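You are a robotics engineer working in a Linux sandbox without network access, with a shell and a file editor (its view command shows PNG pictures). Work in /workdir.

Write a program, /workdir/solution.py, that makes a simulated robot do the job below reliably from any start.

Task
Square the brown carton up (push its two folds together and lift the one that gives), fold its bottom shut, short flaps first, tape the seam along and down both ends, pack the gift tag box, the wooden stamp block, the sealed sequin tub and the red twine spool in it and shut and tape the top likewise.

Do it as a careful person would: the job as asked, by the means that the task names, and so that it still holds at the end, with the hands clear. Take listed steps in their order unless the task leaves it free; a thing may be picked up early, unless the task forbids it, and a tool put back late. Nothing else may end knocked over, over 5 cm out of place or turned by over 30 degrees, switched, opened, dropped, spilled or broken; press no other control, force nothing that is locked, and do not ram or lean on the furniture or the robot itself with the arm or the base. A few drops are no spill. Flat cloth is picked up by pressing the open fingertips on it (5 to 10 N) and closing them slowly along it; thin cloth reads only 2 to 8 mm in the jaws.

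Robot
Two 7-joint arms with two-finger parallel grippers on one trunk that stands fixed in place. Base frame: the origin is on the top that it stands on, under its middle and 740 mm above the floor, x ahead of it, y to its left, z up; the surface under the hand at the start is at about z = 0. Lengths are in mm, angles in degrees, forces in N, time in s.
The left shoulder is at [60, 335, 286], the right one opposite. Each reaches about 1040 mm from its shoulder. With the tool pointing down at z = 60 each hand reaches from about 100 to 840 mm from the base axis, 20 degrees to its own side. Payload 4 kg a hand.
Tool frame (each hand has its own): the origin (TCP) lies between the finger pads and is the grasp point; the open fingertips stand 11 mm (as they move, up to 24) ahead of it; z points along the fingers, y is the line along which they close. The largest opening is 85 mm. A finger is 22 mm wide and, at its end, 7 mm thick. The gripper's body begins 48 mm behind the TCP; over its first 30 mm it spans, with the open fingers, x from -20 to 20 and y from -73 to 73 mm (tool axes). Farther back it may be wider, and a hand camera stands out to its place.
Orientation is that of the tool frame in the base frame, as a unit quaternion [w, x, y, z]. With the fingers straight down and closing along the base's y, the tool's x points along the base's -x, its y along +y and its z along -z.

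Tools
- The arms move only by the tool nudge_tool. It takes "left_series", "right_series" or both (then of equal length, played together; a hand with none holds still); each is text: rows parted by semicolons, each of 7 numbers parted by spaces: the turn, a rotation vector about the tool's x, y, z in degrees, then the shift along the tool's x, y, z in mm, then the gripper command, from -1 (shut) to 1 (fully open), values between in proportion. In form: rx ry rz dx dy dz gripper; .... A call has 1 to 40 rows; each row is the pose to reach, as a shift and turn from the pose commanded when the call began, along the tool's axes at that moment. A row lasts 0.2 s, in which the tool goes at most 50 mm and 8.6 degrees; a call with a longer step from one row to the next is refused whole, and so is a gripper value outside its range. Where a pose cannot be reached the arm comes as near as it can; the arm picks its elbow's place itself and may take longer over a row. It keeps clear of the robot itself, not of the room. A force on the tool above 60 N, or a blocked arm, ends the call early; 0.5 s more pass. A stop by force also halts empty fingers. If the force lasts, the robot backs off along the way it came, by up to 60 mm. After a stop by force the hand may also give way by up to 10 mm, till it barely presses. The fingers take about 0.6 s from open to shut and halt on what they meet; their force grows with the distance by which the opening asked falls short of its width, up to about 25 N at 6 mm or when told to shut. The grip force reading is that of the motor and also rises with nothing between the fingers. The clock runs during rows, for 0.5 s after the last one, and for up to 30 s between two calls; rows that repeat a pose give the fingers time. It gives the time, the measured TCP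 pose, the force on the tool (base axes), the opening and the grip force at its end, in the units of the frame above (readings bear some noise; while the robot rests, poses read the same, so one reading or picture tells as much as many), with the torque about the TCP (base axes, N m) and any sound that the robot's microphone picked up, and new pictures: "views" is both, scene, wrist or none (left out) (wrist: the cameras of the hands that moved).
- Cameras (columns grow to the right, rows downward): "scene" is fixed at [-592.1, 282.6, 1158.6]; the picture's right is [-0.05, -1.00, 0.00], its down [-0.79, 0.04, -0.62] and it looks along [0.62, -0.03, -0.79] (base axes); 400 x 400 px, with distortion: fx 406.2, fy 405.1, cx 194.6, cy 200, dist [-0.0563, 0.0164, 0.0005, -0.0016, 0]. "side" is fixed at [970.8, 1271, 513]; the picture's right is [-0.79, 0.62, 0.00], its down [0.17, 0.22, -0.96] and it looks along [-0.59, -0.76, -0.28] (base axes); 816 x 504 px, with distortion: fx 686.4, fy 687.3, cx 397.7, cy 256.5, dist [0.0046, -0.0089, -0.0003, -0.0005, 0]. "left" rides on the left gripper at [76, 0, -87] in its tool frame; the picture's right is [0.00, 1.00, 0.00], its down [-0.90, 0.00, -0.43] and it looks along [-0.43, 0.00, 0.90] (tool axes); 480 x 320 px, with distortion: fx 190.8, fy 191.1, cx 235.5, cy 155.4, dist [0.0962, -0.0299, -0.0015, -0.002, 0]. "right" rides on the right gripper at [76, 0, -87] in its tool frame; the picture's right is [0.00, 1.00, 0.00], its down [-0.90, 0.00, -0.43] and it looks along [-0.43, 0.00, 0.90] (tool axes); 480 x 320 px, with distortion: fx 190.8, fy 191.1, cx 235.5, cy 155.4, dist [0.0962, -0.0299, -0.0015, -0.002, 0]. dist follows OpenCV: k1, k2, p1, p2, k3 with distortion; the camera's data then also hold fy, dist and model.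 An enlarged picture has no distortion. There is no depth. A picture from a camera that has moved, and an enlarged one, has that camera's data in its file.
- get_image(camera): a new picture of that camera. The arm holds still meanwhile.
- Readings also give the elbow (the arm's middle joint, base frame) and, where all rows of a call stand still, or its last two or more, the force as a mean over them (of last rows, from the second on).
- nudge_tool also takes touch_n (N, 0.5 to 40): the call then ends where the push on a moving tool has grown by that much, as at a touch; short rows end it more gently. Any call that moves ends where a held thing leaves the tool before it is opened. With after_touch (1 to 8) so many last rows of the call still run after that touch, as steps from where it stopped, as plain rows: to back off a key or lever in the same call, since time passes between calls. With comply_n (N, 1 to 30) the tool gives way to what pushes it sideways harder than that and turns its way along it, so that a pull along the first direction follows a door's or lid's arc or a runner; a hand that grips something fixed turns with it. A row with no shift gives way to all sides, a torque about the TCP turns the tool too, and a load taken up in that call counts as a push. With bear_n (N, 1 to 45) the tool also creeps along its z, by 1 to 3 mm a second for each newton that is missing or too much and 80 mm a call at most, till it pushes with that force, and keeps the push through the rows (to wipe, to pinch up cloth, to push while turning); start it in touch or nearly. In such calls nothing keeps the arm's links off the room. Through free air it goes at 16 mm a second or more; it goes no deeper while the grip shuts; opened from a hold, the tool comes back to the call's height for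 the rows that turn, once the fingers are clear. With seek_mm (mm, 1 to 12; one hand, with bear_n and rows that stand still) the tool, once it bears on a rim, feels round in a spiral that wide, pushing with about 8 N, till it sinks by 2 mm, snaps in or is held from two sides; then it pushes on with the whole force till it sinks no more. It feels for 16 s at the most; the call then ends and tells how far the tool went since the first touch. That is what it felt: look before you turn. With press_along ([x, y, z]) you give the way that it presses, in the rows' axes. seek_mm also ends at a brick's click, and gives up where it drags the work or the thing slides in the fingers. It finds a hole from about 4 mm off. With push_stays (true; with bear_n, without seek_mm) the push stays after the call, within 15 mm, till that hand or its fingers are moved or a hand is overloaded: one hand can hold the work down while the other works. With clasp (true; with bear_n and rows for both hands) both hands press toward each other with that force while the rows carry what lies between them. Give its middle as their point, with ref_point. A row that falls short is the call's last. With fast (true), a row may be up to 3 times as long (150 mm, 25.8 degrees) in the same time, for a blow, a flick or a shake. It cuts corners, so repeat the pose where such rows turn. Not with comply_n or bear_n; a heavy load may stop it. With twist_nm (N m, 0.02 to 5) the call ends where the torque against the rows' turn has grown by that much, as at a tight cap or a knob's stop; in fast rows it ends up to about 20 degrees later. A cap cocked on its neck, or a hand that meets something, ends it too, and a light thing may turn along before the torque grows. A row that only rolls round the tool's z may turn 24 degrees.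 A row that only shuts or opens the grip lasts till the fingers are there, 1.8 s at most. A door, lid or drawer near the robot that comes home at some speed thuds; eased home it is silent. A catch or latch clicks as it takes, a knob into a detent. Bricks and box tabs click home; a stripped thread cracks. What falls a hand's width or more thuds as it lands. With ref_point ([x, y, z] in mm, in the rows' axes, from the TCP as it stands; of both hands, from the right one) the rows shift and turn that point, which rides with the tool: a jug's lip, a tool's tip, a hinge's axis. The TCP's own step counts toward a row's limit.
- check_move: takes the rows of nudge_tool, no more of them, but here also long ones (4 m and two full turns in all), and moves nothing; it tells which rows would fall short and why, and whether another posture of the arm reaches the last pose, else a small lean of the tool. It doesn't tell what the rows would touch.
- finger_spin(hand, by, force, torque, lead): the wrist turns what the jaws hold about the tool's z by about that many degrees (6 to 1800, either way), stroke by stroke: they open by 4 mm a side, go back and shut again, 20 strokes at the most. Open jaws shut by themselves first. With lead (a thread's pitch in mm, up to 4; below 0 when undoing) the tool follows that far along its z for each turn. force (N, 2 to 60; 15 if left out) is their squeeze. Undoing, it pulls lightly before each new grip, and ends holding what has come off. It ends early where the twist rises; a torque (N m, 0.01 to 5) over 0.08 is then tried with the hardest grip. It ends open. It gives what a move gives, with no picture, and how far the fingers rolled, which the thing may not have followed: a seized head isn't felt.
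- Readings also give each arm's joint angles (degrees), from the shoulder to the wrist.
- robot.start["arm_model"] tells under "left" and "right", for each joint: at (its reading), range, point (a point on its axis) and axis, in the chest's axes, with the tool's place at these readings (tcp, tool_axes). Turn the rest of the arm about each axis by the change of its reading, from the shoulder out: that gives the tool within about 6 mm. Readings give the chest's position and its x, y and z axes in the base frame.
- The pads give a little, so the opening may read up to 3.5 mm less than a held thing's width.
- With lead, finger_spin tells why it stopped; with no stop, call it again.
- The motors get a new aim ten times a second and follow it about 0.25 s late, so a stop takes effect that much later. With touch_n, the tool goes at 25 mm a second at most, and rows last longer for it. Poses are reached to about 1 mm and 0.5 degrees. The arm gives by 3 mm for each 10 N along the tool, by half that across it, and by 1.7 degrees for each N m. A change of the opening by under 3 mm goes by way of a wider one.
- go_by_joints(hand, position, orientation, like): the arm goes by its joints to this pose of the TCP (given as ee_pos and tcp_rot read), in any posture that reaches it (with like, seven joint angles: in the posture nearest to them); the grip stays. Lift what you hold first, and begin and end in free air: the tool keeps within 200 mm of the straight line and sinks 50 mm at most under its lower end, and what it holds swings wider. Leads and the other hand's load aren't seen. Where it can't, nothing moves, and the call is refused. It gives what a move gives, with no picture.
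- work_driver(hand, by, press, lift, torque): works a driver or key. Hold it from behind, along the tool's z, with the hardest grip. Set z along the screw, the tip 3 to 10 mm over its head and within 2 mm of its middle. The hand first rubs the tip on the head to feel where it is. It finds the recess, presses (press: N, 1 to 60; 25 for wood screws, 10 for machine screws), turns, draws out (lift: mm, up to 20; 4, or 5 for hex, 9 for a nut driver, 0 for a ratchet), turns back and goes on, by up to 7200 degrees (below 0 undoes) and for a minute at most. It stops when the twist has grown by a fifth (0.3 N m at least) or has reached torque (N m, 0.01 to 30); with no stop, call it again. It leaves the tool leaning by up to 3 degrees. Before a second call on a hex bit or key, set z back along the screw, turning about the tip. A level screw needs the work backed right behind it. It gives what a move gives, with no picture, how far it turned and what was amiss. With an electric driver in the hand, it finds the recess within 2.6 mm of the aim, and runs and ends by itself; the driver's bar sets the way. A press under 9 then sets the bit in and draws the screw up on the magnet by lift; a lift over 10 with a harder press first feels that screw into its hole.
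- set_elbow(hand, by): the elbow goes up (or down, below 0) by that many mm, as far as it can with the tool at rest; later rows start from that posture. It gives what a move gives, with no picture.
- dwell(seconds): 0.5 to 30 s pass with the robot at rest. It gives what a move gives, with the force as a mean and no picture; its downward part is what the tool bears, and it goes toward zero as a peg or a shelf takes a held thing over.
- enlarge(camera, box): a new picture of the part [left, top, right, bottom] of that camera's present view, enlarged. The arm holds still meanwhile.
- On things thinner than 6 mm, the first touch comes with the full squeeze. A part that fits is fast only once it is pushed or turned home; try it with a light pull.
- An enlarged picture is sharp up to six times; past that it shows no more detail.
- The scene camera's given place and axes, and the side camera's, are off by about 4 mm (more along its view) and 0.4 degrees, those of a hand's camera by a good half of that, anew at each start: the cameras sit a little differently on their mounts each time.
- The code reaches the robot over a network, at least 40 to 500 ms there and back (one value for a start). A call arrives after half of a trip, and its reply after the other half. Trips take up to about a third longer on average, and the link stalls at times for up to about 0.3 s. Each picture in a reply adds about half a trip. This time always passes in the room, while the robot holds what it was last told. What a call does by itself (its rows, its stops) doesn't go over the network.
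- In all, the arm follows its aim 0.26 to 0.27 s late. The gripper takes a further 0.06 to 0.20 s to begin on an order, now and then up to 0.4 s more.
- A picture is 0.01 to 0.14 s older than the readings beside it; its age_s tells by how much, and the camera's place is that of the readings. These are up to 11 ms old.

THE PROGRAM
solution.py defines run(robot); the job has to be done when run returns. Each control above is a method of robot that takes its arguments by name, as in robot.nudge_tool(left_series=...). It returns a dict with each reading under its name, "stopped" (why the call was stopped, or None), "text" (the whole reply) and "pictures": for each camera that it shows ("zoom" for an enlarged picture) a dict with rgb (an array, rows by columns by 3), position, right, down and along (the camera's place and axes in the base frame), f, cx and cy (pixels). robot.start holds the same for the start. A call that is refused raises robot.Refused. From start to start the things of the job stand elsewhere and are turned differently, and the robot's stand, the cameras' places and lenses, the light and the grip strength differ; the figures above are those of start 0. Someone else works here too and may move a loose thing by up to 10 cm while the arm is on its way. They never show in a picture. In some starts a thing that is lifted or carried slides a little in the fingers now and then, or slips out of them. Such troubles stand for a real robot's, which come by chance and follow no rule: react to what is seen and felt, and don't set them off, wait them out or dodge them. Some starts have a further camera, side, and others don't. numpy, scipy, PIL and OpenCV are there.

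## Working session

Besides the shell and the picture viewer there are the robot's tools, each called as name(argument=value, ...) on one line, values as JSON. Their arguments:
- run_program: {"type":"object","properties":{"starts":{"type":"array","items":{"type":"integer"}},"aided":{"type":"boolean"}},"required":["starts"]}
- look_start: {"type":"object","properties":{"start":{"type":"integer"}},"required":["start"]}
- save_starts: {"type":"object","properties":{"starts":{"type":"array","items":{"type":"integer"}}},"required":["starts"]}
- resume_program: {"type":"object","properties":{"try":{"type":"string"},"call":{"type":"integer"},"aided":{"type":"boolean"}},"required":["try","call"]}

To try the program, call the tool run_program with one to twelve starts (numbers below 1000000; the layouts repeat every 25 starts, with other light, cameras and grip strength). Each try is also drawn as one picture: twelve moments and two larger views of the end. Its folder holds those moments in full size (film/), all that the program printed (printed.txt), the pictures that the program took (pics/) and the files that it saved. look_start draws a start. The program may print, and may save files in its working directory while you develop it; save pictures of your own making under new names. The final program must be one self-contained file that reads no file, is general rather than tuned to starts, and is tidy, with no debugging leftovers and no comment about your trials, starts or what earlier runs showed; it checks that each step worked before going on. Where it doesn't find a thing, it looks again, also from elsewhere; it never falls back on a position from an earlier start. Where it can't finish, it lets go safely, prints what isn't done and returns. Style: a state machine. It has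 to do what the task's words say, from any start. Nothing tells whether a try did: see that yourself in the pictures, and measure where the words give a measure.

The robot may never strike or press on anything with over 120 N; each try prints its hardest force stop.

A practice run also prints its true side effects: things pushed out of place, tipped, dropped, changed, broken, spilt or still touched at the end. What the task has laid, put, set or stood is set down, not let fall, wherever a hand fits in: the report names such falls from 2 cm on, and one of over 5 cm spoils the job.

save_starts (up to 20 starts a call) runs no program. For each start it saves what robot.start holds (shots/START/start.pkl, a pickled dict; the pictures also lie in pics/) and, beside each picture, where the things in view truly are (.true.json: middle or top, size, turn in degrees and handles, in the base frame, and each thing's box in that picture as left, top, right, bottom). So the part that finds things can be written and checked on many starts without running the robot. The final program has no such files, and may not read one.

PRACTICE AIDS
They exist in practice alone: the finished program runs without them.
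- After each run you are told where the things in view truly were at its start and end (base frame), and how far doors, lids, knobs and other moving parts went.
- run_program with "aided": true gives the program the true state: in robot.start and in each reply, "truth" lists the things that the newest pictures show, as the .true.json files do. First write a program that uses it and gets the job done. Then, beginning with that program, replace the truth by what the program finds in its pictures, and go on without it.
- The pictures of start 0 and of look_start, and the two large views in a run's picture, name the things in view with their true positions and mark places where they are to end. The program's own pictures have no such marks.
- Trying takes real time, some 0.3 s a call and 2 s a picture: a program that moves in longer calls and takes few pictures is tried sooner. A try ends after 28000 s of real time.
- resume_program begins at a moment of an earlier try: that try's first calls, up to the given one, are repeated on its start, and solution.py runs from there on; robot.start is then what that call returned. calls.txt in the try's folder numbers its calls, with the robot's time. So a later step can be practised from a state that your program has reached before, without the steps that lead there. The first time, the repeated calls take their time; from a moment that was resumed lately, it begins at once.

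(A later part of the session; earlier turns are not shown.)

```bash
cd /workdir && cat dev/overlay.py dev/build.py dev/log.sh dev/dr.sh dev/ed.py dev/mont.py; sed -n 105,127p dev/lib0.py
```

```text
# ================================================================ development overlay
import pickle, os
from PIL import Image
np.set_printoptions(precision=1, suppress=True, linewidth=170)
DEV = dict(n=0, truth={}, shots=0, job=None, t=0, fresh={})
import builtins
def print(*a, loud=False, **k):
    if _mock() or loud or (a and isinstance(a[0], str) and not a[0].startswith(('#', '==', ' ')) and ': ' in a[0]): builtins.print(*a)
    if not _mock():
        with open('log.txt', 'a') as f: builtins.print(*a, file=f)
def uv(p): return vec((p[0]+p[1])/2**.5,(p[0]-p[1])/2**.5,p[2])
def _note(r):
    if r.get('truth'): DEV['fresh']={t['name']:t for t in r['truth']}; DEV['truth'].update(DEV['fresh'])
_call = Rig.call
def call(self, control, **k):
    DEV['n'] += 1
    r = _call(self, control, **k); _note(r); DEV['t'] = r.get('t', DEV['t'])
    if control in ('nudge_tool', 'go_by_joints', 'dwell', 'set_elbow') and VERBOSE:
        extra = ' | '.join(l for l in r['text'].split('\n') if l and not l.startswith(('t:', 'left_', 'right_', 'chest', 'pictures', 'left joints', 'right joints', 'hardest', 'stops so')))
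        extra = extra.replace('the force on the tool changed by as much as was asked', 'touch').split('; the commanded')[0] + (' heard' + extra.split('heard')[1] if 'heard' in extra and '; the commanded' in extra else '')
        for h in (self.left, self.right):
            if h.name + '_series' in k or k.get('hand') == h.name or control == 'dwell':
                print('#%d t%.0f %s %s' % (DEV['n'], DEV['t'], control[0], h.name[0]), uv(h.measured[0]), 'F', uv(h.force), 'w%.0f' % h.width, np.round(h.q).astype(int), 'oF %s' % uv(o.force) if norm((o := self.left if h is self.right else self.right).force) > 2.5 and o.name + '_series' not in k else '', extra[:200]); extra = ''
    return r
Rig.call = call
def _code(v):
    if isinstance(v, Spot): return ('spot', v.centre.tolist(), v.yaw)
    if isinstance(v, dict): return {k: _code(x) for k, x in v.items()}
    return v
def _decode(v):
    if isinstance(v, tuple) and v and isinstance(v[0], str) and v[0] == 'spot': return Spot(v[1], v[2])
    if isinstance(v, dict): return {k: _decode(x) for k, x in v.items()}
    return v
def brief():
    out = []
    for n, t in sorted(DEV['fresh'].items()):
        if 'now' in t:
            if abs(t['now']) > 1.5 and 'back wall' not in n and 'right wall' not in n: out.append('%s=%g' % (n.replace('brown carton ', '').replace(' flap', '').replace('bottom', 'B').replace('top', 'T'), t['now']))
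        elif n == 'brown carton': out.append('carton %s yaw %d tilt %d' % (np.round(uv(t['centre'])).astype(int).tolist(), t['yaw'], t['tilt']))
    print('    truth:', ', '.join(out))
def snap(name, P=None, size=520, cam=None):
    job = DEV['job']; rig = job.rig
    if _mock(): return
    cams = DEV['cams']; cam = cam if cam in cams else 'side' if 'side' in cams else 'scene'; c = cams[cam]
    P = STATION.at(z=130) if P is None else P
    d = P - c['position']; z = d @ c['along']; u = vec(c['cx'] + c['f'] * (d @ c['right']) / z, c['cy'] + c['f'] * (d @ c['down']) / z)
    H, W = {'scene': (400, 400), 'side': (504, 816)}[cam]; r = min(size / 2 * c['f'] / z, H / 2); a = W / H
    u = np.clip(u, [r * a, r], [W - r * a, H - r])
    p = rig.picture(cam, [u[0] - r * a, u[1] - r, u[0] + r * a, u[1] + r])
    Image.fromarray(p['rgb']).save('s%03d_%s.png' % (DEV['n'], name)); brief()
_enter = Job.enter
def enter(self, state):
    DEV['job'] = self
    memory = dict(state=state, n=DEV['n'], truth=DEV['truth'], job={k: _code(v) for k, v in vars(self).items() if k not in ('rig', 'left', 'right', 'floor')},
                  hands={h.name: (h.pose, h.opening, h.load, h.weight) for h in (self.left, self.right)})
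    if not _mock(): pickle.dump(memory, open('mem%03d_%s.pkl' % (DEV['n'], state), 'wb'))
    print('== %s at call %d, t %.0f' % (state, DEV['n'], DEV['t']))
    DEV['entered'] = DEV.get('entered', []) + [state]
    if STOP and DEV['entered'].count(STOP[0]) >= STOP[1]:
        snap('end')
        return None
    return _enter(self, state)
Job.enter = enter
def _keep(kind, view, **k):
    if _mock(): return
    pickle.dump(dict(kind=kind, view=view, truth=DEV['fresh'], all=DEV['truth'], args=_code(k)), open('v%03d_%s.pkl' % (DEV['n'], kind), 'wb'))
    if kind in ('carton', 'flat'): brief()
def _spot(name, turn=0):
    t = DEV['truth'][name]; return Spot(t['centre'], t['yaw'] + turn)
def _mock(): return DEV.get('mock', False)
def _items(): return {i.name: _spot(i.name) for i in ITEMS if i.name in DEV['truth'] and i.name not in DEV['job'].done}
def _gun():
    t = next((t for n, t in DEV['truth'].items() if 'gun' in n or 'dispenser' in n), None)
    if _mock() and DEV.get('gun'): return Spot(*DEV['gun'])
    if _mock(): return Spot((90, -565), 0) if DEV['job'].bench.yaw > 70 else Spot((-213, -23), -45)
    return Spot(t['handles'][0], t['yaw']) if t and t['name'] in DEV['fresh'] else None
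def true_layout(view):
    bench = Spot((-58, 460), 90) if DEV['truth']['order tray']['centre'][1] < 300 else Spot((608 / 2 ** .5, 1108 / 2 ** .5), 45)
    return bench, _spot('carton leaflet', 180).moved(y=-DEV['job'].eased * _mock()), _spot('brown carton', 180), _spot('order tray'), _items()
def true_flat(view, guess): return guess if _mock() else _spot('brown carton', 180)
def true_tray(view, guess): return (guess, DEV['job'].items) if _mock() else (_spot('order tray'), _items())
def true_item(view, item, guess): return guess if _mock() else _spot(item.name)
def true_gun(view, guess): return guess if _mock() and guess else _gun()
def true_carton(view, guess, stance, shut):
    if _mock(): return guess
    t = DEV['truth']['brown carton']; s = Spot(t['centre'], guess.yaw + wrap(t['yaw'] - guess.yaw, 180))
    shear = 75 * cos(DEV['truth'].get('brown carton left wall', {}).get('now', 90))
    return s.moved(-shear, {'bottom up': -77, 'upright': 77}.get(stance, 0))
def _stub(kind, names):
    real, true = globals().get('find_' + kind), globals()['true_' + kind]
    def find(view, *a):
        _keep(kind, view, **{n: (x.name if isinstance(x, Item) else x) for n, x in zip(names, a)})
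        if real is None or TRUTH or _mock(): return true(view, *a)
        return real(view, *a)
    globals()['find_' + kind] = find
for _k, _n in (('layout', ()), ('flat', ('guess',)), ('tray', ('guess',)), ('item', ('item', 'guess')), ('gun', ('guess',)), ('carton', ('guess', 'stance', 'shut'))): _stub(_k, _n)
def run(robot):
    DEV['mock'] = type(robot).__name__ == 'Mock'
    if RESUME:
        start, memory = pickle.loads(bytes.fromhex(RESUME)); robot.start.setdefault('arm_model', start['arm_model'])
        DEV['cams'] = start['pictures']
    else:
        DEV['cams'] = robot.start['pictures']
        if not _mock(): pickle.dump(dict(arm_model=robot.start['arm_model'], pictures={k: {a: b for a, b in c.items() if a != 'rgb'} for k, c in robot.start['pictures'].items()}), open('start.pkl', 'wb'))
    _note(robot.start); job = Job(robot); state = 'survey'
    if RESUME:
        vars(job).update(_decode(memory['job'])); DEV['n'] = memory['n']; DEV['truth'] = memory['truth']; state = {'fold_shut': 'fold_short'}.get(memory['state'], memory['state'])
        for h in (job.left, job.right): h.pose, h.opening, h.load, h.weight = memory['hands'][h.name]; h.read(robot.start)
        job.furnish(); job.floor = Floor(job.bench, job.leaflet, [job.left.chain.base, job.right.chain.base])
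    Job.TRIES = TRIES
    job.run(state)
    print('== over at call %d, t %.0f' % (DEV['n'], DEV['t']), DEV['entered'][-1], loud=True)
#!/usr/bin/env python3
"""build.py [final] [truth] [quiet] [tries=N] [stop=state[:n]] [from=RUN:CALL] [extra=file]"""
import sys, glob, pickle, os, py_compile
os.chdir('/workdir'); A = dict((a.split('=') + [True])[:2] for a in sys.argv[1:])
text = ''.join(open(f).read() for f in sorted(glob.glob('src/[a-z]_*.py')))
if 'final' not in A:
    resume = ''
    if 'from' in A:
        run, call = A['from'].split(':'); d = glob.glob('runs/%s*' % run)[0]; m = sorted(glob.glob('%s/mem%03d_*.pkl' % (d, int(call))), key=os.path.getmtime)[-1]
        n = d.split('start')[1]; st = [f for f in sorted(glob.glob('runs/*_start%s/start.pkl' % n))][-1]
        resume = pickle.dumps((pickle.load(open(st, 'rb')), pickle.load(open(m, 'rb')))).hex(); print(m)
    stop = (A['stop'].split(':') + [1])[:2] if 'stop' in A else None
    if stop: stop[1] = int(stop[1])
    text += '\nTRUTH, VERBOSE, TRIES, STOP = %r, %r, %d, %r\nRESUME = %r\n' % ('truth' in A, 'quiet' not in A, int(A.get('tries', 4)), stop, resume) + open('dev/overlay.py').read()
    if 'extra' in A: text += open(A['extra']).read()
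open('solution.py', 'w').write(text); py_compile.compile('solution.py', doraise=True)
#!/bin/bash
# log.sh [dir] [n]: the last n lines of a log, without the elbow moves
d=${1:-$(ls -d /workdir/runs/* | tail -1)}; [ -d "$d" ] || d=/workdir/runs/$d
grep -v '^#[0-9]* t[0-9]* g ' $d/log.txt | sed 's/  */ /g; s/\[ /[/g; s/ \]/]/g; s/stopped in row/row/; s/ (\(left\|right\) hand)//' | tail -n ${2:-60} | cut -c1-150
#!/bin/bash
# dr.sh [flags] layouts... : dry runs on two cores
cd /workdir; F=(); L=(); for a in "$@"; do [[ $a == -* ]] && F+=($a) || L+=($a); done
export OMP_NUM_THREADS=1 OPENBLAS_NUM_THREADS=1
printf '%s\n' "${L[@]}" | xargs -P2 -I{} sh -c "timeout 200 python3 dev/dry.py {} ${F[*]} > /tmp/dry{}.txt 2>&1"
for i in "${L[@]}"; do cut -c1-260 /tmp/dry$i.txt; done
class Ed:
    def __init__(s,f): s.f='/workdir/'+f; s.s=open(s.f).read()
    def rep(s,a,b,n=1):
        assert s.s.count(a)==n or (n==0 and a in s.s),(a,s.s.count(a)); s.s=s.s.replace(a,b); return s
    def cut(s,a,b,new):
        i=s.s.index(a); j=s.s.index(b,i) if b else len(s.s); s.s=s.s[:i]+new+s.s[j:]; return s
    def __enter__(s): return s
    def __exit__(s,t,*a):
        if t is None: open(s.f,'w').write(s.s)
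import sys
from PIL import Image, ImageDraw
def mont(files,out,cols=3,scale=1.0,label=True):
    ims=[Image.open(f).convert('RGB') for f in files]
    if scale!=1: ims=[i.resize((int(i.width*scale),int(i.height*scale)),Image.LANCZOS) for i in ims]
    w=max(i.width for i in ims);h=max(i.height for i in ims)
    rows=(len(ims)+cols-1)//cols
    W=Image.new('RGB',(w*min(cols,len(ims)),h*rows))
    for k,i in enumerate(ims):
        W.paste(i,((k%cols)*w,(k//cols)*h))
        if label: ImageDraw.Draw(W).text(((k%cols)*w+3,(k//cols)*h+3),files[k].split('/')[-1],fill=(255,255,0))
    W.save(out)
if __name__=='__main__':
    mont(sys.argv[3:],'/workdir/dev/m.png',int(sys.argv[1]),float(sys.argv[2]))
        r = min(r, H / 2); u = np.clip(u, [r * a, r], [W - r * a, H - r])
        return s.pic(cam, name, [u[0] - r * a, u[1] - r, u[0] + r * a, u[1] + r])

def project(c, P):
    d = np.asarray(P, float) - c['position']
    z = d @ c['along']; x = d @ c['right'] / z; y = d @ c['down'] / z
    if c.get('dist') is not None:
        k1, k2, p1, p2, k3 = c['dist']; r2 = x * x + y * y; f = 1 + k1 * r2 + k2 * r2 ** 2 + k3 * r2 ** 3
        x, y = x * f + 2 * p1 * x * y + p2 * (r2 + 2 * x * x), y * f + p1 * (r2 + 2 * y * y) + 2 * p2 * x * y
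    return np.stack([c['cx'] + c['f'] * x, c['cy'] + c.get('fy', c['f']) * y], -1)
def ray(c, uv):
    uv = np.asarray(uv, float); K = np.array([[c['f'], 0, c['cx']], [0, c.get('fy', c['f']), c['cy']], [0, 0, 1]])
    n = cv2.undistortPoints(uv.reshape(-1, 1, 2), K, c.get('dist')).reshape(uv.shape)
    return n[..., :1] * c['right'] + n[..., 1:] * c['down'] + c['along']
def on_level(c, uv, z):
    d = ray(c, uv); return c['position'] + d * ((z - c['position'][2]) / d[..., 2:])
def cam_pose(target, dist, az, tilt=0):
    """tool pose whose camera looks at target; az: heading of the picture's up"""
    al = unit(-UP * math.cos(math.radians(tilt)) + heading(az) * math.sin(math.radians(tilt)))
    C = frame(al, x=heading(az))           # x = picture's up
    R = C @ rot([0, 1, 0], 25.5)
    return np.asarray(target, float) - al * dist - R @ V(76, 0, -87), R
```

```bash
cd /workdir && for s in 100 101 104 111; do echo "=== $s"; grep -n -A22 '== square_up' runs/063_start$s/log.txt | head -26 | sed 's/  */ /g; s/\[ /[/g; s/ \]/]/g' | cut -c1-230; done; ls runs/063_start100 runs/063_start100/film | head -60
```

```text
=== 100
51:== square_up at call 47, t 95
52-#48 t99 n l [553.7 18.6 153.8] F [0.6 -0.6 -0.3] w42 [-34 22 -34 117 17 47 -56] 
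53-#49 t101 n r [132.7 23.6 153.1] F [0. 0. -0.5] w42 [-72 -29 -139 106 -24 54 -11] 
54-#50 t102 n l [553. 16. 29.7] F [0.4 0.4 -0.1] w42 [-23 36 -20 125 30 23 -67] 
55-#51 t104 n l [552.9 16.2 22.4] F [-0.4 0.5 1.9] w42 [-22 37 -18 125 30 22 -67] stopped in row 1 (left hand): touch
56-#52 t104 n l [552.5 16.2 23.5] F [-0.6 -0.3 -0.3] w42 [-22 37 -19 125 30 22 -67] 
57-#53 t106 n r [133.9 24. 29.4] F [0.1 -0.2 0.2] w42 [-79 -42 -149 112 -36 36 0] 
58-#54 t107 n r [133.5 23.2 22.2] F [0.7 -0.1 0.] w42 [-79 -43 -149 113 -38 35 1] stopped in row 1 (right hand): touch
59-#55 t108 n r [133.4 23.5 24.6] F [0.2 0.9 0.2] w42 [-79 -42 -149 113 -37 35 1] 
60-#56 t109 n l [538.9 16.2 24.2] F [0.2 0.1 -0.4] w42 [-20 36 -18 127 30 20 -69] 
61-#57 t111 n r [149.6 23.6 23.8] F [-0.3 0.3 -0.5] w42 [-80 -44 -148 110 -37 37 2] stopped in row 1 (right hand): touch
62-#58 t118 n r [180.2 22.8 78.2] F [-28.2 3. 9.] w43 [-82 -43 -143 99 -32 54 -1] oF [29.9 -1.1 -1.1] 
63-#59 t119 n l [543.6 17.5 23.8] F [4.1 0.7 0.9] w42 [-20 36 -17 127 30 20 -69] 
64-#59 t119 n r [198.8 24.8 116.3] F [-3.3 0.1 1.1] w42 [-76 -37 -138 102 -30 48 -3] 
65-#60 t126 n l [471.7 19.4 183.4] F [1.3 -0.2 -0.9] w42 [-43 30 -41 108 0 70 -44] stopped in row 28 (right hand): the arm was blocked (hand on something outside)
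66-#60 t126 n r [273.5 25. 156.7] F [-2.7 1. -0.4] w42 [-73 -36 -134 102 -29 37 -4] 
67-square_up: stopped in row 28 (right hand): the arm was blocked (hand on something outside)
68-#61 t128 n l [472.4 19.2 243.1] F [0.1 0.2 -0.4] w42 [-45 25 -42 102 -3 80 -43] 
69-#62 t129 n r [271.1 23.3 216.7] F [-0.9 1.3 -0.8] w42 [-68 -32 -128 97 -24 46 -7] 
70:== square_up at call 62, t 129
71-#63 t130 n l [554.3 16.9 153.6] F [6.2 -0.9 0.] w42 [-37 22 -36 116 16 47 -54] oF [-6.5 1.8 -1.2] 
72-#64 t132 n r [133.4 24. 152.7] F [0. -0.6 -0.1] w42 [-68 -31 -133 106 -27 55 -8] heard: thud
73-#65 t134 n l [550.7 18. 65.6] F [-0.6 -2. -3.6] w42 [-31 33 -29 122 26 32 -62] stopped in row 3 (left hand): the force on the tool passed its limit at 89 N (the readings are from after the stop)
74-square_up: stopped in row 3 (left hand): the force on the tool passed its limit at 89 N (the readings are from after the stop)
75-#66 t135 n l [552.5 18.6 126.5] F [0.8 0.1 -0.9] w42 [-35 25 -34 119 19 42 -57] 
76-#67 t136 n r [135.4 24.7 213.8] F [0.1 0.8 0.5] w42 [-65 -26 -129 100 -22 64 -11] 
=== 101
66:== square_up at call 62, t 138
67-#63 t142 n l [714.7 -18.1 152.] F [0.6 0.8 -0.6] w42 [-63 59 -81 93 59 81 -69] 
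68-#64 t144 n r [296.2 -27.2 152.] F [0.4 -0.7 -0.4] w41 [-89 -47 -146 70 -26 71 -13] 
69-#65 t146 n l [717.1 -17.3 30.] F [0.4 -0.1 0.7] w42 [-61 69 -72 99 71 70 -75] 
70-#66 t148 n l [717.4 -18.4 22.2] F [-0.9 -0.4 1.] w42 [-61 69 -71 99 71 69 -76] stopped in row 1 (left hand): touch
71-#67 t148 n l [716.3 -19.1 24.2] F [-0.7 -0.1 -0.1] w42 [-61 69 -71 99 71 69 -76] 
72-#68 t150 n r [296.3 -27.5 29.4] F [0.3 0.4 -1.5] w41 [-90 -56 -149 77 -31 56 -9] 
73-#69 t151 n r [295.5 -25.8 22.3] F [0.4 0.8 0.] w41 [-90 -56 -149 78 -32 55 -8] stopped in row 1 (right hand): touch
74-#70 t152 n r [295.5 -26.2 24.6] F [0. -0.6 -0.1] w41 [-90 -56 -149 78 -32 55 -8] 
75-#71 t154 n l [702.7 -19.5 24.7] F [-0.2 -0.2 -0.4] w42 [-61 68 -71 102 71 68 -78] 
76-#72 t156 n r [312.9 -25.4 23.8] F [-0.3 -0.1 0.5] w41 [-91 -58 -149 73 -32 58 -8] stopped in row 1 (right hand): touch
77-#73 t162 n r [342.7 -27.9 79.2] F [-27.6 0.3 9.7] w42 [-95 -59 -147 59 -31 73 -11] oF [29.6 -1.1 -1.4] 
78-#74 t164 n l [704.6 -18.6 24.7] F [5.2 1.5 1.9] w42 [-61 68 -70 102 71 67 -78] 
79-#74 t164 n r [361. -22.8 115.7] F [-4.4 0. 2.4] w42 [-92 -54 -144 64 -30 68 -10] 
80-#75 t172 n l [527.6 -21. 185.4] F [2.5 0.3 -0.6] w42 [-65 60 -85 101 33 88 -74] stopped in row 31 (right hand): the arm was blocked
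81-#75 t172 n r [331.4 -20.2 147.6] F [-3. -0.2 -0.9] w42 [-78 -44 -136 85 -28 45 -11] 
82-square_up: stopped in row 31 (right hand): the arm was blocked
83-#76 t173 n l [527.4 -20.3 243.5] F [1.6 -0.3 0.5] w42 [-65 56 -90 96 28 95 -74] 
84-#77 t174 n r [332.6 -19.9 206.1] F [-1.1 -0.6 0.] w42 [-76 -41 -133 81 -26 53 -12] 
85:== square_up at call 77, t 174
86-#78 t176 n l [712.6 -17.9 154.8] F [0.8 0.1 0.] w42 [-63 58 -80 93 58 80 -68] 
87-#79 t178 n r [295.5 -25.1 152.8] F [0.6 -0.5 0.2] w42 [-86 -48 -141 71 -29 71 -11] 
88-#80 t179 g r [295.4 -25.4 152.2] F [-0.3 0.3 0.2] w42 [-89 -46 -147 71 -25 70 -14] 
89-#81 t181 n l [717.5 -19.4 30.5] F [-0.3 0.1 -0.1] w42 [-61 68 -71 99 70 68 -75] 
90-#82 t182 n l [717.1 -18.5 22.5] F [0.6 0. 0.7] w42 [-61 68 -70 100 71 68 -75] stopped in row 1 (left hand): touch
91-#83 t183 n l [717.5 -18.9 23.4] F [-0.1 0.5 0.3] w42 [-61 68 -70 100 71 68 -75] 
=== 104
64:== square_up at call 59, t 152
65-#60 t159 n l [711.8 -32.5 152.1] F [-0.1 0.4 0.3] w42 [-44 34 -28 96 19 55 -39] 
66-#61 t160 g l [711.1 -31.5 152.2] F [0. 0.4 0.1] w42 [-46 34 -33 96 22 56 -42] 
67-#62 t162 n r [223.1 -6.2 239.1] F [0.5 -0.5 0.3] w42 [-71 -38 -125 79 -28 77 -8] 
68-#63 t163 g r [222. -5.4 239.7] F [-0.6 0.5 0.2] w42 [-75 -35 -133 79 -22 75 -12] 
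69-#64 t165 n r [292.6 -17.3 151.6] F [0.4 0.8 -0.2] w42 [-86 -48 -139 72 -30 71 -6] 
70-#65 t166 g r [291.8 -16. 152.6] F [0.1 -0.1 0.3] w42 [-90 -45 -148 73 -24 68 -10] 
71-#66 t168 n l [711.6 -31.5 30.] F [-1.1 -0.4 -0.1] w42 [-42 46 -27 101 30 40 -48] 
72-#67 t169 n l [710.5 -32.5 22.4] F [-1.5 -1.6 0.6] w42 [-42 47 -26 102 30 39 -48] stopped in row 1 (left hand): touch
73-#68 t170 n l [710.8 -31.1 24.5] F [-0.6 0.5 0.1] w42 [-42 46 -26 102 30 38 -48] 
74-#69 t172 n r [291.2 -15.4 29.8] F [0.4 1.1 0.8] w42 [-91 -54 -151 80 -29 54 -6] 
75-#70 t173 n r [290.9 -15.3 22.3] F [-0.4 0.8 0.8] w42 [-91 -55 -151 80 -30 53 -5] stopped in row 1 (right hand): touch
76-#71 t174 n r [291.3 -16.2 23.3] F [-0.1 -0.6 -0.6] w42 [-91 -55 -151 80 -30 53 -6] 
77-#72 t176 n l [696.4 -30.3 23.9] F [0.8 0. 0.4] w42 [-41 45 -25 105 30 36 -49] 
78-#73 t178 n r [306.8 -17.9 23.1] F [0.1 -0.6 0.4] w42 [-92 -57 -151 76 -30 56 -6] stopped in row 1 (right hand): touch
79-#74 t184 n r [339.6 -20.7 77.6] F [-27.3 2.4 8.2] w43 [-95 -58 -148 61 -29 72 -8] oF [29.1 -2. -0.9] 
80-#75 t186 n l [700.9 -30.3 24.] F [5.4 -0.3 -0.2] w42 [-40 45 -25 105 31 36 -50] 
81-#75 t186 n r [355.9 -15.8 116.1] F [-5.1 1. 3.2] w43 [-93 -53 -146 65 -29 67 -7] 
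82-#76 t193 n l [527.1 -24.5 184.4] F [22.1 -1.9 5.8] w43 [-51 34 -41 102 4 75 -39] 
83-#76 t193 n r [331.9 -14.1 148.9] F [-22.1 1.7 -6.2] w42 [-79 -42 -139 88 -28 42 -6] 
84-#77 t200 d l [527.1 -24.3 184.4] F [22.2 -0.7 5.] w43 [-51 34 -41 102 4 75 -39] oF [-22. 1.5 -5.7] 
85-#77 t200 d r [332. -13.9 148.8] F [-22. 1.5 -5.7] w42 [-79 -42 -139 88 -28 42 -6] oF [22.2 -0.7 5.] 
86-#78 t202 n l [558.3 -24.9 137.1] F [0.4 -0.1 -1.5] w42 [-48 41 -37 100 8 71 -38] 
=== 111
45:== square_up at call 41, t 83
46-#42 t87 n l [549.6 9.8 153.8] F [-0.3 -0.4 -0.4] w43 [-25 18 -20 119 8 45 -48] 
47-#43 t89 g l [549.2 6.2 152.6] F [0.1 -0.8 -0.1] w43 [-11 17 -2 120 1 44 -39] 
48-#44 t90 n r [130.3 29.1 152.4] F [-0.2 0.6 -0.7] w42 [-73 -29 -140 107 -23 53 -9] 
49-#45 t91 n l [548.6 5.9 31.] F [0.6 -0.2 -0.2] w43 [-10 34 -1 127 1 20 -39] 
50-#46 t93 n l [549.1 5.1 22.2] F [0.6 -0.6 1.5] w43 [-10 35 0 127 1 18 -39] stopped in row 1 (left hand): touch
51-#47 t94 n l [549. 5.2 23.1] F [0.1 -0.2 0.6] w43 [-10 35 0 127 1 18 -39] 
52-#48 t95 n r [129.2 26.9 33.1] F [-0.3 -0.6 -0.2] w42 [-79 -41 -149 114 -36 35 2] 
53-#49 t96 n r [128.8 28.1 22.3] F [-1.1 -0.6 1.5] w42 [-80 -42 -150 114 -37 34 4] stopped in row 1 (right hand): touch
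54-#50 t97 n r [129.6 28.4 22.1] F [-1. -1. 0.1] w42 [-80 -42 -150 114 -37 34 4] 
55-#51 t98 n l [535.4 6.2 22.8] F [0.7 1. -0.9] w43 [-8 34 0 129 0 16 -40] 
56-#52 t99 n r [131. 28.7 22.3] F [-0.4 -0.6 0.2] w42 [-80 -42 -150 114 -38 34 4] stopped in row 1 (right hand): touch
57-#53 t105 n r [174.9 26.3 74.2] F [-27.5 4.3 8.5] w42 [-81 -42 -144 101 -32 52 0] oF [28.4 -3.3 -1.] 
58-#54 t107 n l [540.7 7.1 23.4] F [7.2 -0.8 -1.4] w43 [-8 34 0 129 1 16 -40] 
59-#54 t107 n r [193.6 25.3 118.2] F [-7.4 0.9 4.5] w42 [-77 -36 -139 102 -30 49 -1] 
60-#55 t114 n l [466.8 9.5 185.4] F [21.6 -4. 5.3] w44 [-22 23 -8 111 -13 71 -27] 
61-#55 t114 n r [271.2 23.4 155.8] F [-22. 3.5 -5.7] w42 [-74 -35 -135 102 -29 37 -1] 
62-#56 t120 d l [467.2 10.1 184.8] F [21.7 -4.3 4.6] w43 [-22 23 -8 111 -13 71 -27] oF [-22.1 4.1 -5.2] 
63-#56 t120 d r [271.7 23.6 155.7] F [-22.1 4.1 -5.2] w42 [-74 -35 -135 102 -29 37 -1] oF [21.7 -4.3 4.6] 
64-#57 t122 n l [485.9 7.5 152.9] F [0.1 0.5 -0.3] w45 [-23 30 -7 109 -13 69 -24] stopped in row 7 (left hand): the held thing left the tool
65-#57 t122 n r [285.6 20.9 169.] F [-1.1 -0.7 -0.5] w42 [-75 -35 -135 99 -29 38 -1] 
66-#58 t125 n l [555.1 5.5 25.1] F [-0.2 -0.2 0.7] w42 [-24 48 -5 102 -11 56 -19] 
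67-#58 t125 n r [234.8 23.8 169.2] F [0.1 0.3 -0.9] w42 [-67 -31 -131 108 -27 34 -4] 
runs/063_start100:
calls.txt
film
film.png
log.txt
mem000_survey.pkl
mem008_seek_gun.pkl
mem011_clear_tray.pkl
mem020_clear_tray.pkl
mem022_place_flat.pkl
mem034_place_flat.pkl
mem044_place_flat.pkl
mem047_square_up.pkl
mem062_square_up.pkl
pics
printed.txt
solution.py
start.pkl
v008_layout.pkl
v011_gun.pkl
v013_tray.pkl
v022_tray.pkl
v026_flat.pkl
v037_flat.pkl
v047_flat.pkl

runs/063_start100/film:
00_0s.png
01_12s.png
02_25s.png
03_31s.png
04_44s.png
05_63s.png
06_77s.png
07_89s.png
08_101s.png
09_107s.png
10_126s.png
11_136s.png
```

```bash
cd /workdir && f(){ sed 's/  */ /g; s/\[ /[/g; s/ \]/]/g' | cut -c1-200; }; for s in 111 119; do echo "=== $s"; grep -B7 -A3 'land on something' runs/063_start$s/log.txt | f; done; echo == 104; grep -A8 '== pack' runs/063_start104/log.txt | tail -5 | f;  tail -32 runs/063_start104/log.txt | f; cat runs/063_start104/printed.txt
```

```text
=== 111
#227 t476 g l [423.3 45.1 376.1] F [-0.3 -1. 0.] w85 [-5 -4 -16 98 -1 87 -154] 
 truth: carton [421, 108, 52] yaw -136 tilt 90, back B=90, front B=90.1, right B=89.8
#229 t480 n l [684.5 237.7 202.5] F [-0.9 -0.2 -0.6] w85 [-6 44 -15 61 11 76 -151] 
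#231 t489 n l [678.5 200.4 137.4] F [0.1 0.6 -0.1] w76 [-31 56 -69 89 70 71 91] 
#232 t490 n l [678.6 208.8 139.1] F [-0.5 -0.4 0.1] w76 [-30 57 -70 89 70 71 96] 
#234 t491 n l [679. 207. 84.5] F [-0.6 0.6 -0.7] w76 [-30 61 -66 92 76 67 92] 
#235 t494 n l [679. 206.1 36.3] F [-0.4 -0.1 -0.1] w76 [-29 65 -63 94 81 64 87] stopped in row 2 (left hand): touch
pack: the fingers land on something beside the gift tag box
#236 t495 n l [678. 204.5 96.4] F [0.2 0.1 0.1] w76 [-30 59 -66 92 74 67 92] 
#237 t496 n r [241.6 27.6 240.3] F [-0.6 -0.4 -0.4] w0 [-45 -29 -110 112 -24 27 68] 
== pack at call 237, t 496
#238 t499 n l [441.3 37.1 378.3] F [-0.5 0.5 -0.8] w85 [-64 31 -114 96 28 96 99] 
 truth: carton [421, 108, 52] yaw -136 tilt 90, back B=90, front B=90.1, right B=89.8
#240 t502 n l [704.3 211.4 198.3] F [-1.2 0.1 1.5] w85 [-28 62 -76 62 58 92 117] 
#242 t503 n l [680.2 206.3 140.4] F [0.2 0.1 0.4] w76 [-31 57 -71 89 71 72 96] 
#244 t504 n l [677.5 208. 86.5] F [0.4 0.4 -0.1] w76 [-30 62 -68 92 76 68 92] 
#245 t507 n l [679.7 210.1 32.7] F [-0.3 1. -0.5] w76 [-28 66 -64 93 81 64 88] stopped in row 2 (left hand): touch
pack: the fingers land on something beside the gift tag box
#246 t508 n l [679.1 209.7 93.1] F [0.1 -0.6 -0.2] w76 [-30 61 -68 91 76 69 92] 
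#247 t509 n r [243.4 28.4 301.5] F [-0.1 -0.7 -0.8] w0 [-39 -26 -102 105 -18 37 64] 
Given up. Done: ['bottom']
=== 119
#232 t490 g l [700.4 149.6 200.8] F [0.8 0.5 0.3] w85 [152 -41 144 75 24 72 -152] 
#234 t492 n l [617.7 144.7 455.6] F [-0.5 0.9 0.3] w76 [122 1 132 88 -12 62 -157] 
#235 t495 g l [618.9 143. 455.2] F [0.8 1.1 -0.3] w76 [89 6 105 89 -20 64 -150] 
#236 t497 n l [698.3 123.7 139.7] F [-0.5 -0.1 -0.8] w76 [34 46 66 102 -52 51 -159] 
#237 t498 g l [697.4 122.8 139.8] F [0.1 -0.2 0.1] w76 [36 48 71 102 -56 54 -156] 
#239 t500 n l [697.1 124.4 86.9] F [-0.1 0. 0.3] w76 [34 52 65 105 -63 48 -151] 
#240 t503 n l [697.8 122.3 37.] F [-0.8 0.1 1.6] w76 [32 56 60 107 -70 43 -146] stopped in row 2 (left hand): touch
pack: the fingers land on something beside the gift tag box
#241 t505 n l [697.9 121.9 95.5] F [0.7 0.8 -0.3] w76 [34 51 66 105 -62 48 -152] 
#242 t506 n r [243.7 22.9 242.3] F [0. -0.4 -0.5] w0 [-44 -30 -110 112 -24 27 67] 
== pack at call 242, t 506
--
#246 t518 g l [375.8 102.2 345.2] F [-1. 0.3 -0.7] w85 [78 -3 57 101 -4 80 14] 
#247 t522 n l [438.7 37.2 376.9] F [-0.1 -0.6 0.4] w85 [106 -28 62 99 24 94 105] 
 truth: carton [424, 108, 52] yaw -134 tilt 90, back B=90.1, front B=90.1, right B=89.8
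#249 t525 n l [722.9 130.4 199.8] F [-0.6 0.6 -0.9] w85 [136 -58 103 74 55 88 124] 
#251 t526 n l [698.1 122.6 141.9] F [-0.3 -0.3 -0.4] w76 [132 -53 107 102 70 66 103] 
#253 t528 n l [695.7 124.5 85.7] F [0.2 -0.5 -0.3] w76 [134 -58 111 106 78 61 97] 
#254 t531 n l [697.6 122.5 35.8] F [-1.9 0.5 1.6] w76 [136 -62 116 106 84 58 92] stopped in row 2 (left hand): touch
pack: the fingers land on something beside the gift tag box
#255 t532 n l [698.7 121.1 94.4] F [0.6 0.2 -0.3] w76 [133 -57 111 105 76 62 98] 
#256 t533 n r [244.4 24.5 301.4] F [-0.2 1.1 -0.3] w0 [-39 -27 -102 105 -18 37 64] 
Given up. Done: ['bottom']
== 104
#321 t752 n l [577.9 35.6 233.8] F [0.2 -1.1 0.8] w0 [-23 33 -8 83 -10 91 -26] 
#322 t756 n r [264.1 28.8 235.3] F [0.3 -0.1 0.3] w0 [-73 -21 -146 106 8 31 141] 
#323 t761 n l [554.4 47.6 139.6] F [0.8 -0.7 0.3] w0 [-20 31 -7 103 -11 62 -26] stopped in row 23 (right hand): the arm was blocked
#323 t761 n r [291.2 37.5 134.] F [-0.6 0.6 0.1] w0 [-87 -34 -157 102 2 28 148] 
fold_short: stopped in row 23 (right hand): the arm was blocked
#313 t735 n l [398.8 28.7 252.2] F [-0.1 -0.6 -0.3] w45 [-29 2 -36 117 -7 68 -47] 
#314 t737 g l [402. 30.9 253.3] F [-0.4 0.2 -0.5] w45 [-16 2 -22 116 -8 68 -47] 
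#315 t740 n l [387.9 29.8 71.1] F [0.1 -0.4 -0.6] w45 [-3 25 -14 136 -5 26 -50] 
#316 t742 n l [386.8 30.4 51.8] F [0.2 0.2 0.2] w45 [-2 28 -13 137 -5 22 -50] stopped in row 1 (left hand): touch
set True -0.20000000000000284
#317 t744 n l [386.8 30.4 51.7] F [-0.2 -0.2 -0.2] w58 [-2 28 -13 137 -5 22 -50] 
#318 t747 n l [401.8 28.6 254.2] F [-0.9 0.5 -0.6] w58 [-8 1 -13 117 -8 68 -46] 
== pack at call 318, t 747
== fold_short at call 318, t 747
#319 t749 n l [398. 30.5 376.9] F [-0.8 0.1 1.4] w85 [-5 -8 -17 101 -2 87 -56] 
 truth: carton [422, 108, 53] yaw -136 tilt 90, back B=90, front B=89.9, front T=2.9, right B=89.7
#321 t752 n l [577.9 35.6 233.8] F [0.2 -1.1 0.8] w0 [-23 33 -8 83 -10 91 -26] 
#322 t756 n r [264.1 28.8 235.3] F [0.3 -0.1 0.3] w0 [-73 -21 -146 106 8 31 141] 
#323 t761 n l [554.4 47.6 139.6] F [0.8 -0.7 0.3] w0 [-20 31 -7 103 -11 62 -26] stopped in row 23 (right hand): the arm was blocked
#323 t761 n r [291.2 37.5 134.] F [-0.6 0.6 0.1] w0 [-87 -34 -157 102 2 28 148] 
fold_short: stopped in row 23 (right hand): the arm was blocked
#324 t762 n l [554.7 46.2 200.7] F [-0.8 -1.1 0.2] w0 [-20 26 -7 98 -11 72 -27] 
#325 t764 n r [291.8 36.3 194.8] F [1.2 -0.2 -1.2] w0 [-86 -28 -155 98 3 38 148] 
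== fold_short at call 325, t 764
#326 t766 n l [400.9 32.2 375.6] F [-0.2 -0.2 0.4] w85 [-4 -8 -16 101 -2 87 -57] 
#327 t767 g l [399.9 31.9 376.6] F [0. 0.4 -0.2] w85 [-11 -8 -22 100 -3 87 -55] 
 truth: carton [424, 110, 52] yaw -138 tilt 90, back B=90, front B=90, front T=2.8, right B=89.7
#329 t770 n l [579.7 40.7 235.6] F [0. 0.4 -0.5] w0 [-26 34 -14 81 -6 92 -28] 
#330 t772 g l [579.6 40.9 234.4] F [-0.5 -0.1 -0.4] w0 [-22 34 -7 82 -9 92 -25] 
#331 t773 n r [269.1 25.2 235.8] F [0.4 -0.1 -0.8] w0 [-74 -22 -147 104 10 33 137] 
#332 t777 n l [559.7 42.6 174.5] F [1.6 1.1 1.2] w0 [-20 32 -6 95 -10 75 -25] stopped in row 17 (right hand): the force on the tool passed its limit at 64 N (the readings are from after the stop)
#332 t777 n r [297.6 19.9 172.] F [-3.7 0.4 0.8] w0 [-83 -30 -154 103 5 26 142] 
fold_short: stopped in row 17 (right hand): the force on the tool passed its limit at 64 N (the readings are from after the stop)
#333 t779 n l [558.9 41. 235.6] F [0.3 -0.8 0.4] w0 [-20 27 -6 90 -10 84 -26] 
#334 t780 n r [299.7 20.2 232.] F [-0.3 -0.4 -0.9] w0 [-82 -25 -153 98 6 36 143] 
Given up. Done: ['bottom', 'gift tag box', 'wooden stamp block', 'sealed sequin tub', 'red twine spool']
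== over at call 334, t 780 fold_short
fold_short: stopped in row 23 (right hand): the arm was blocked
fold_short: stopped in row 17 (right hand): the force on the tool passed its limit at 64 N (the readings are from after the stop)
== over at call 334, t 780 fold_short
```

View /workdir/runs/063_start104/film.png

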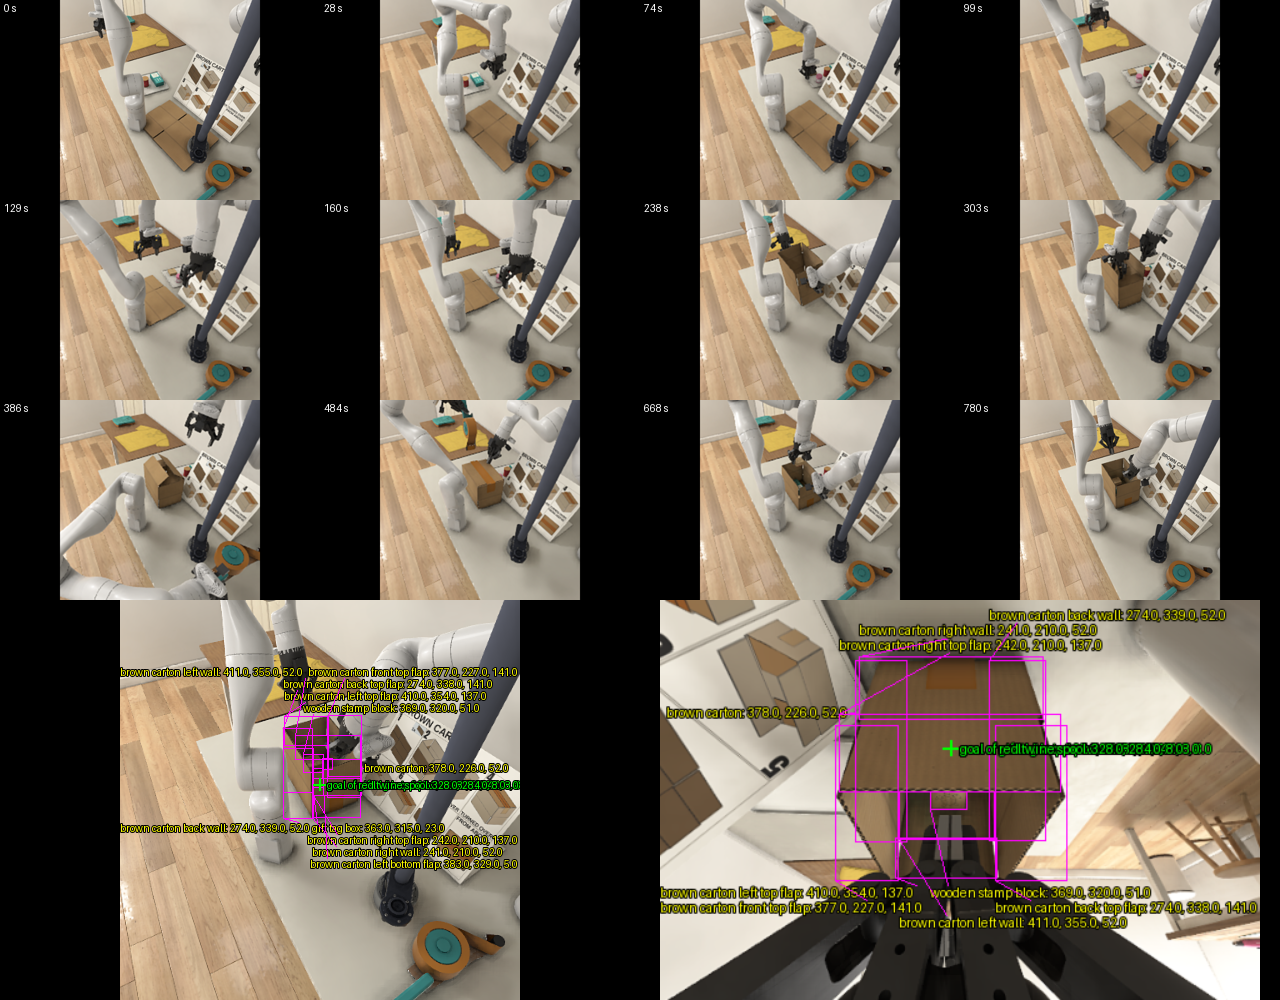

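```bash
cd /workdir && grep -n '^ *32[2-3]\b' runs/063_start104/calls.txt | cut -c1-2500; head -3 runs/063_start104/calls.txt | cut -c1-300; ls runs/063_start104/ | tail -40; grep -A8 '== fold_short' runs/063_start104/log.txt | head -12| cut -c1-200;  grep -A8 '== fold_short' runs/060*/log.txt | head -12| cut -c1-200
```

```text
322:322 755.5 s nudge_tool
323:323 760.9 s nudge_tool
1 1.1 s nudge_tool
2 4.9 s nudge_tool
3 6.5 s go_by_joints
s102_short.png
s112_astride.png
s125_back.png
s127_back.png
s129_back.png
s131_back.png
s137_back.png
s144_front.png
s201_taped.png
solution.py
start.pkl
v004_layout.pkl
v014_layout.pkl
v017_gun.pkl
v020_tray.pkl
v029_tray.pkl
v032_flat.pkl
v047_flat.pkl
v059_flat.pkl
v083_carton.pkl
v098_carton.pkl
v107_carton.pkl
v149_gun.pkl
v157_carton.pkl
v215_carton.pkl
v232_carton.pkl
v245_carton.pkl
v250_item.pkl
v252_item.pkl
v269_carton.pkl
v271_item.pkl
v273_item.pkl
v286_carton.pkl
v289_item.pkl
v291_item.pkl
v303_carton.pkl
v306_item.pkl
v308_item.pkl
v320_carton.pkl
v328_carton.pkl
== fold_short at call 95, t 244
#96 t246 n l [421.4  44.6 454.5] F [-0.3  0.   0.3] w85 [ -18   -4  -27   83   -2  101 -153]  
#97 t248 g l [423.1  44.2 451.1] F [1.1 1.3 0.6] w85 [ -18   -4  -27   84   -2  100 -153]  
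    truth: carton [421, -43, 126] yaw -136 tilt 90, front T=3.5
#99 t252 n l [574.5  36.9 309.8] F [ 0.2 -0.6  0.2] w0 [-41  35 -40  74   2 101 -43]  
#100 t256 n r [263.4  30.2 309.8] F [-0.5  0.9 -0.5] w0 [ -71  -16 -144   97    9   44  143]  
#101 t263 n l [497.9  34.  167.5] F [0.  0.7 1.5] w0 [-40  37 -40 102   3  72 -44]  
#101 t263 n r [341.   31.5 168.7] F [2.2 0.6 3.2] w0 [ -87  -33 -153  101   -1   22  151]  
    truth: carton [422, -43, 126] yaw -136 tilt 90, front T=2.3, left B=133.2, left wall=89.8, right B=133.3
--
== fold_short at call 318, t 747
#319 t749 n l [398.   30.5 376.9] F [-0.8  0.1  1.4] w85 [ -5  -8 -17 101  -2  87 -56]  
== fold_short at call 318, t 0
#319 t705 n l [398.4  32.4 381.6] F [0.4 0.1 0. ] w86 [-28 -10 -35  99  -5  88 -51]  
    truth: carton [419, 111, 52] yaw -135 tilt 90, back B=90.1, left wall=87.7, right B=89.8
#321 t708 n l [571.8  34.4 232.3] F [-0.3 -0.6 -0.5] w0 [-35  36 -28  84  -2  89 -36]  
#322 t712 n r [260.8  34.6 234.4] F [ 0.1 -0.5  0.4] w0 [ -67  -22 -136  107   -2   30  151]  
#323 t713 g r [260.4  34.4 233.5] F [ 0.2 -0.2 -0.6] w0 [ -72  -21 -144  107    6   30  144]  
#324 t720 n l [489.4  34.9 109.6] F [0.1 0.1 3.4] w0 [-32  39 -27 107  -2  61 -37]  
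#324 t720 n r [345.9  33.4 110.3] F [0.8 0.1 2.6] w0 [ -90  -39 -156  104   -1   13  151]  
    truth: carton [420, 110, 52] yaw -135 tilt 90, front B=90.1, left B=89.8, left T=113, left wall=87.7, right B=89.8, right T=111
```

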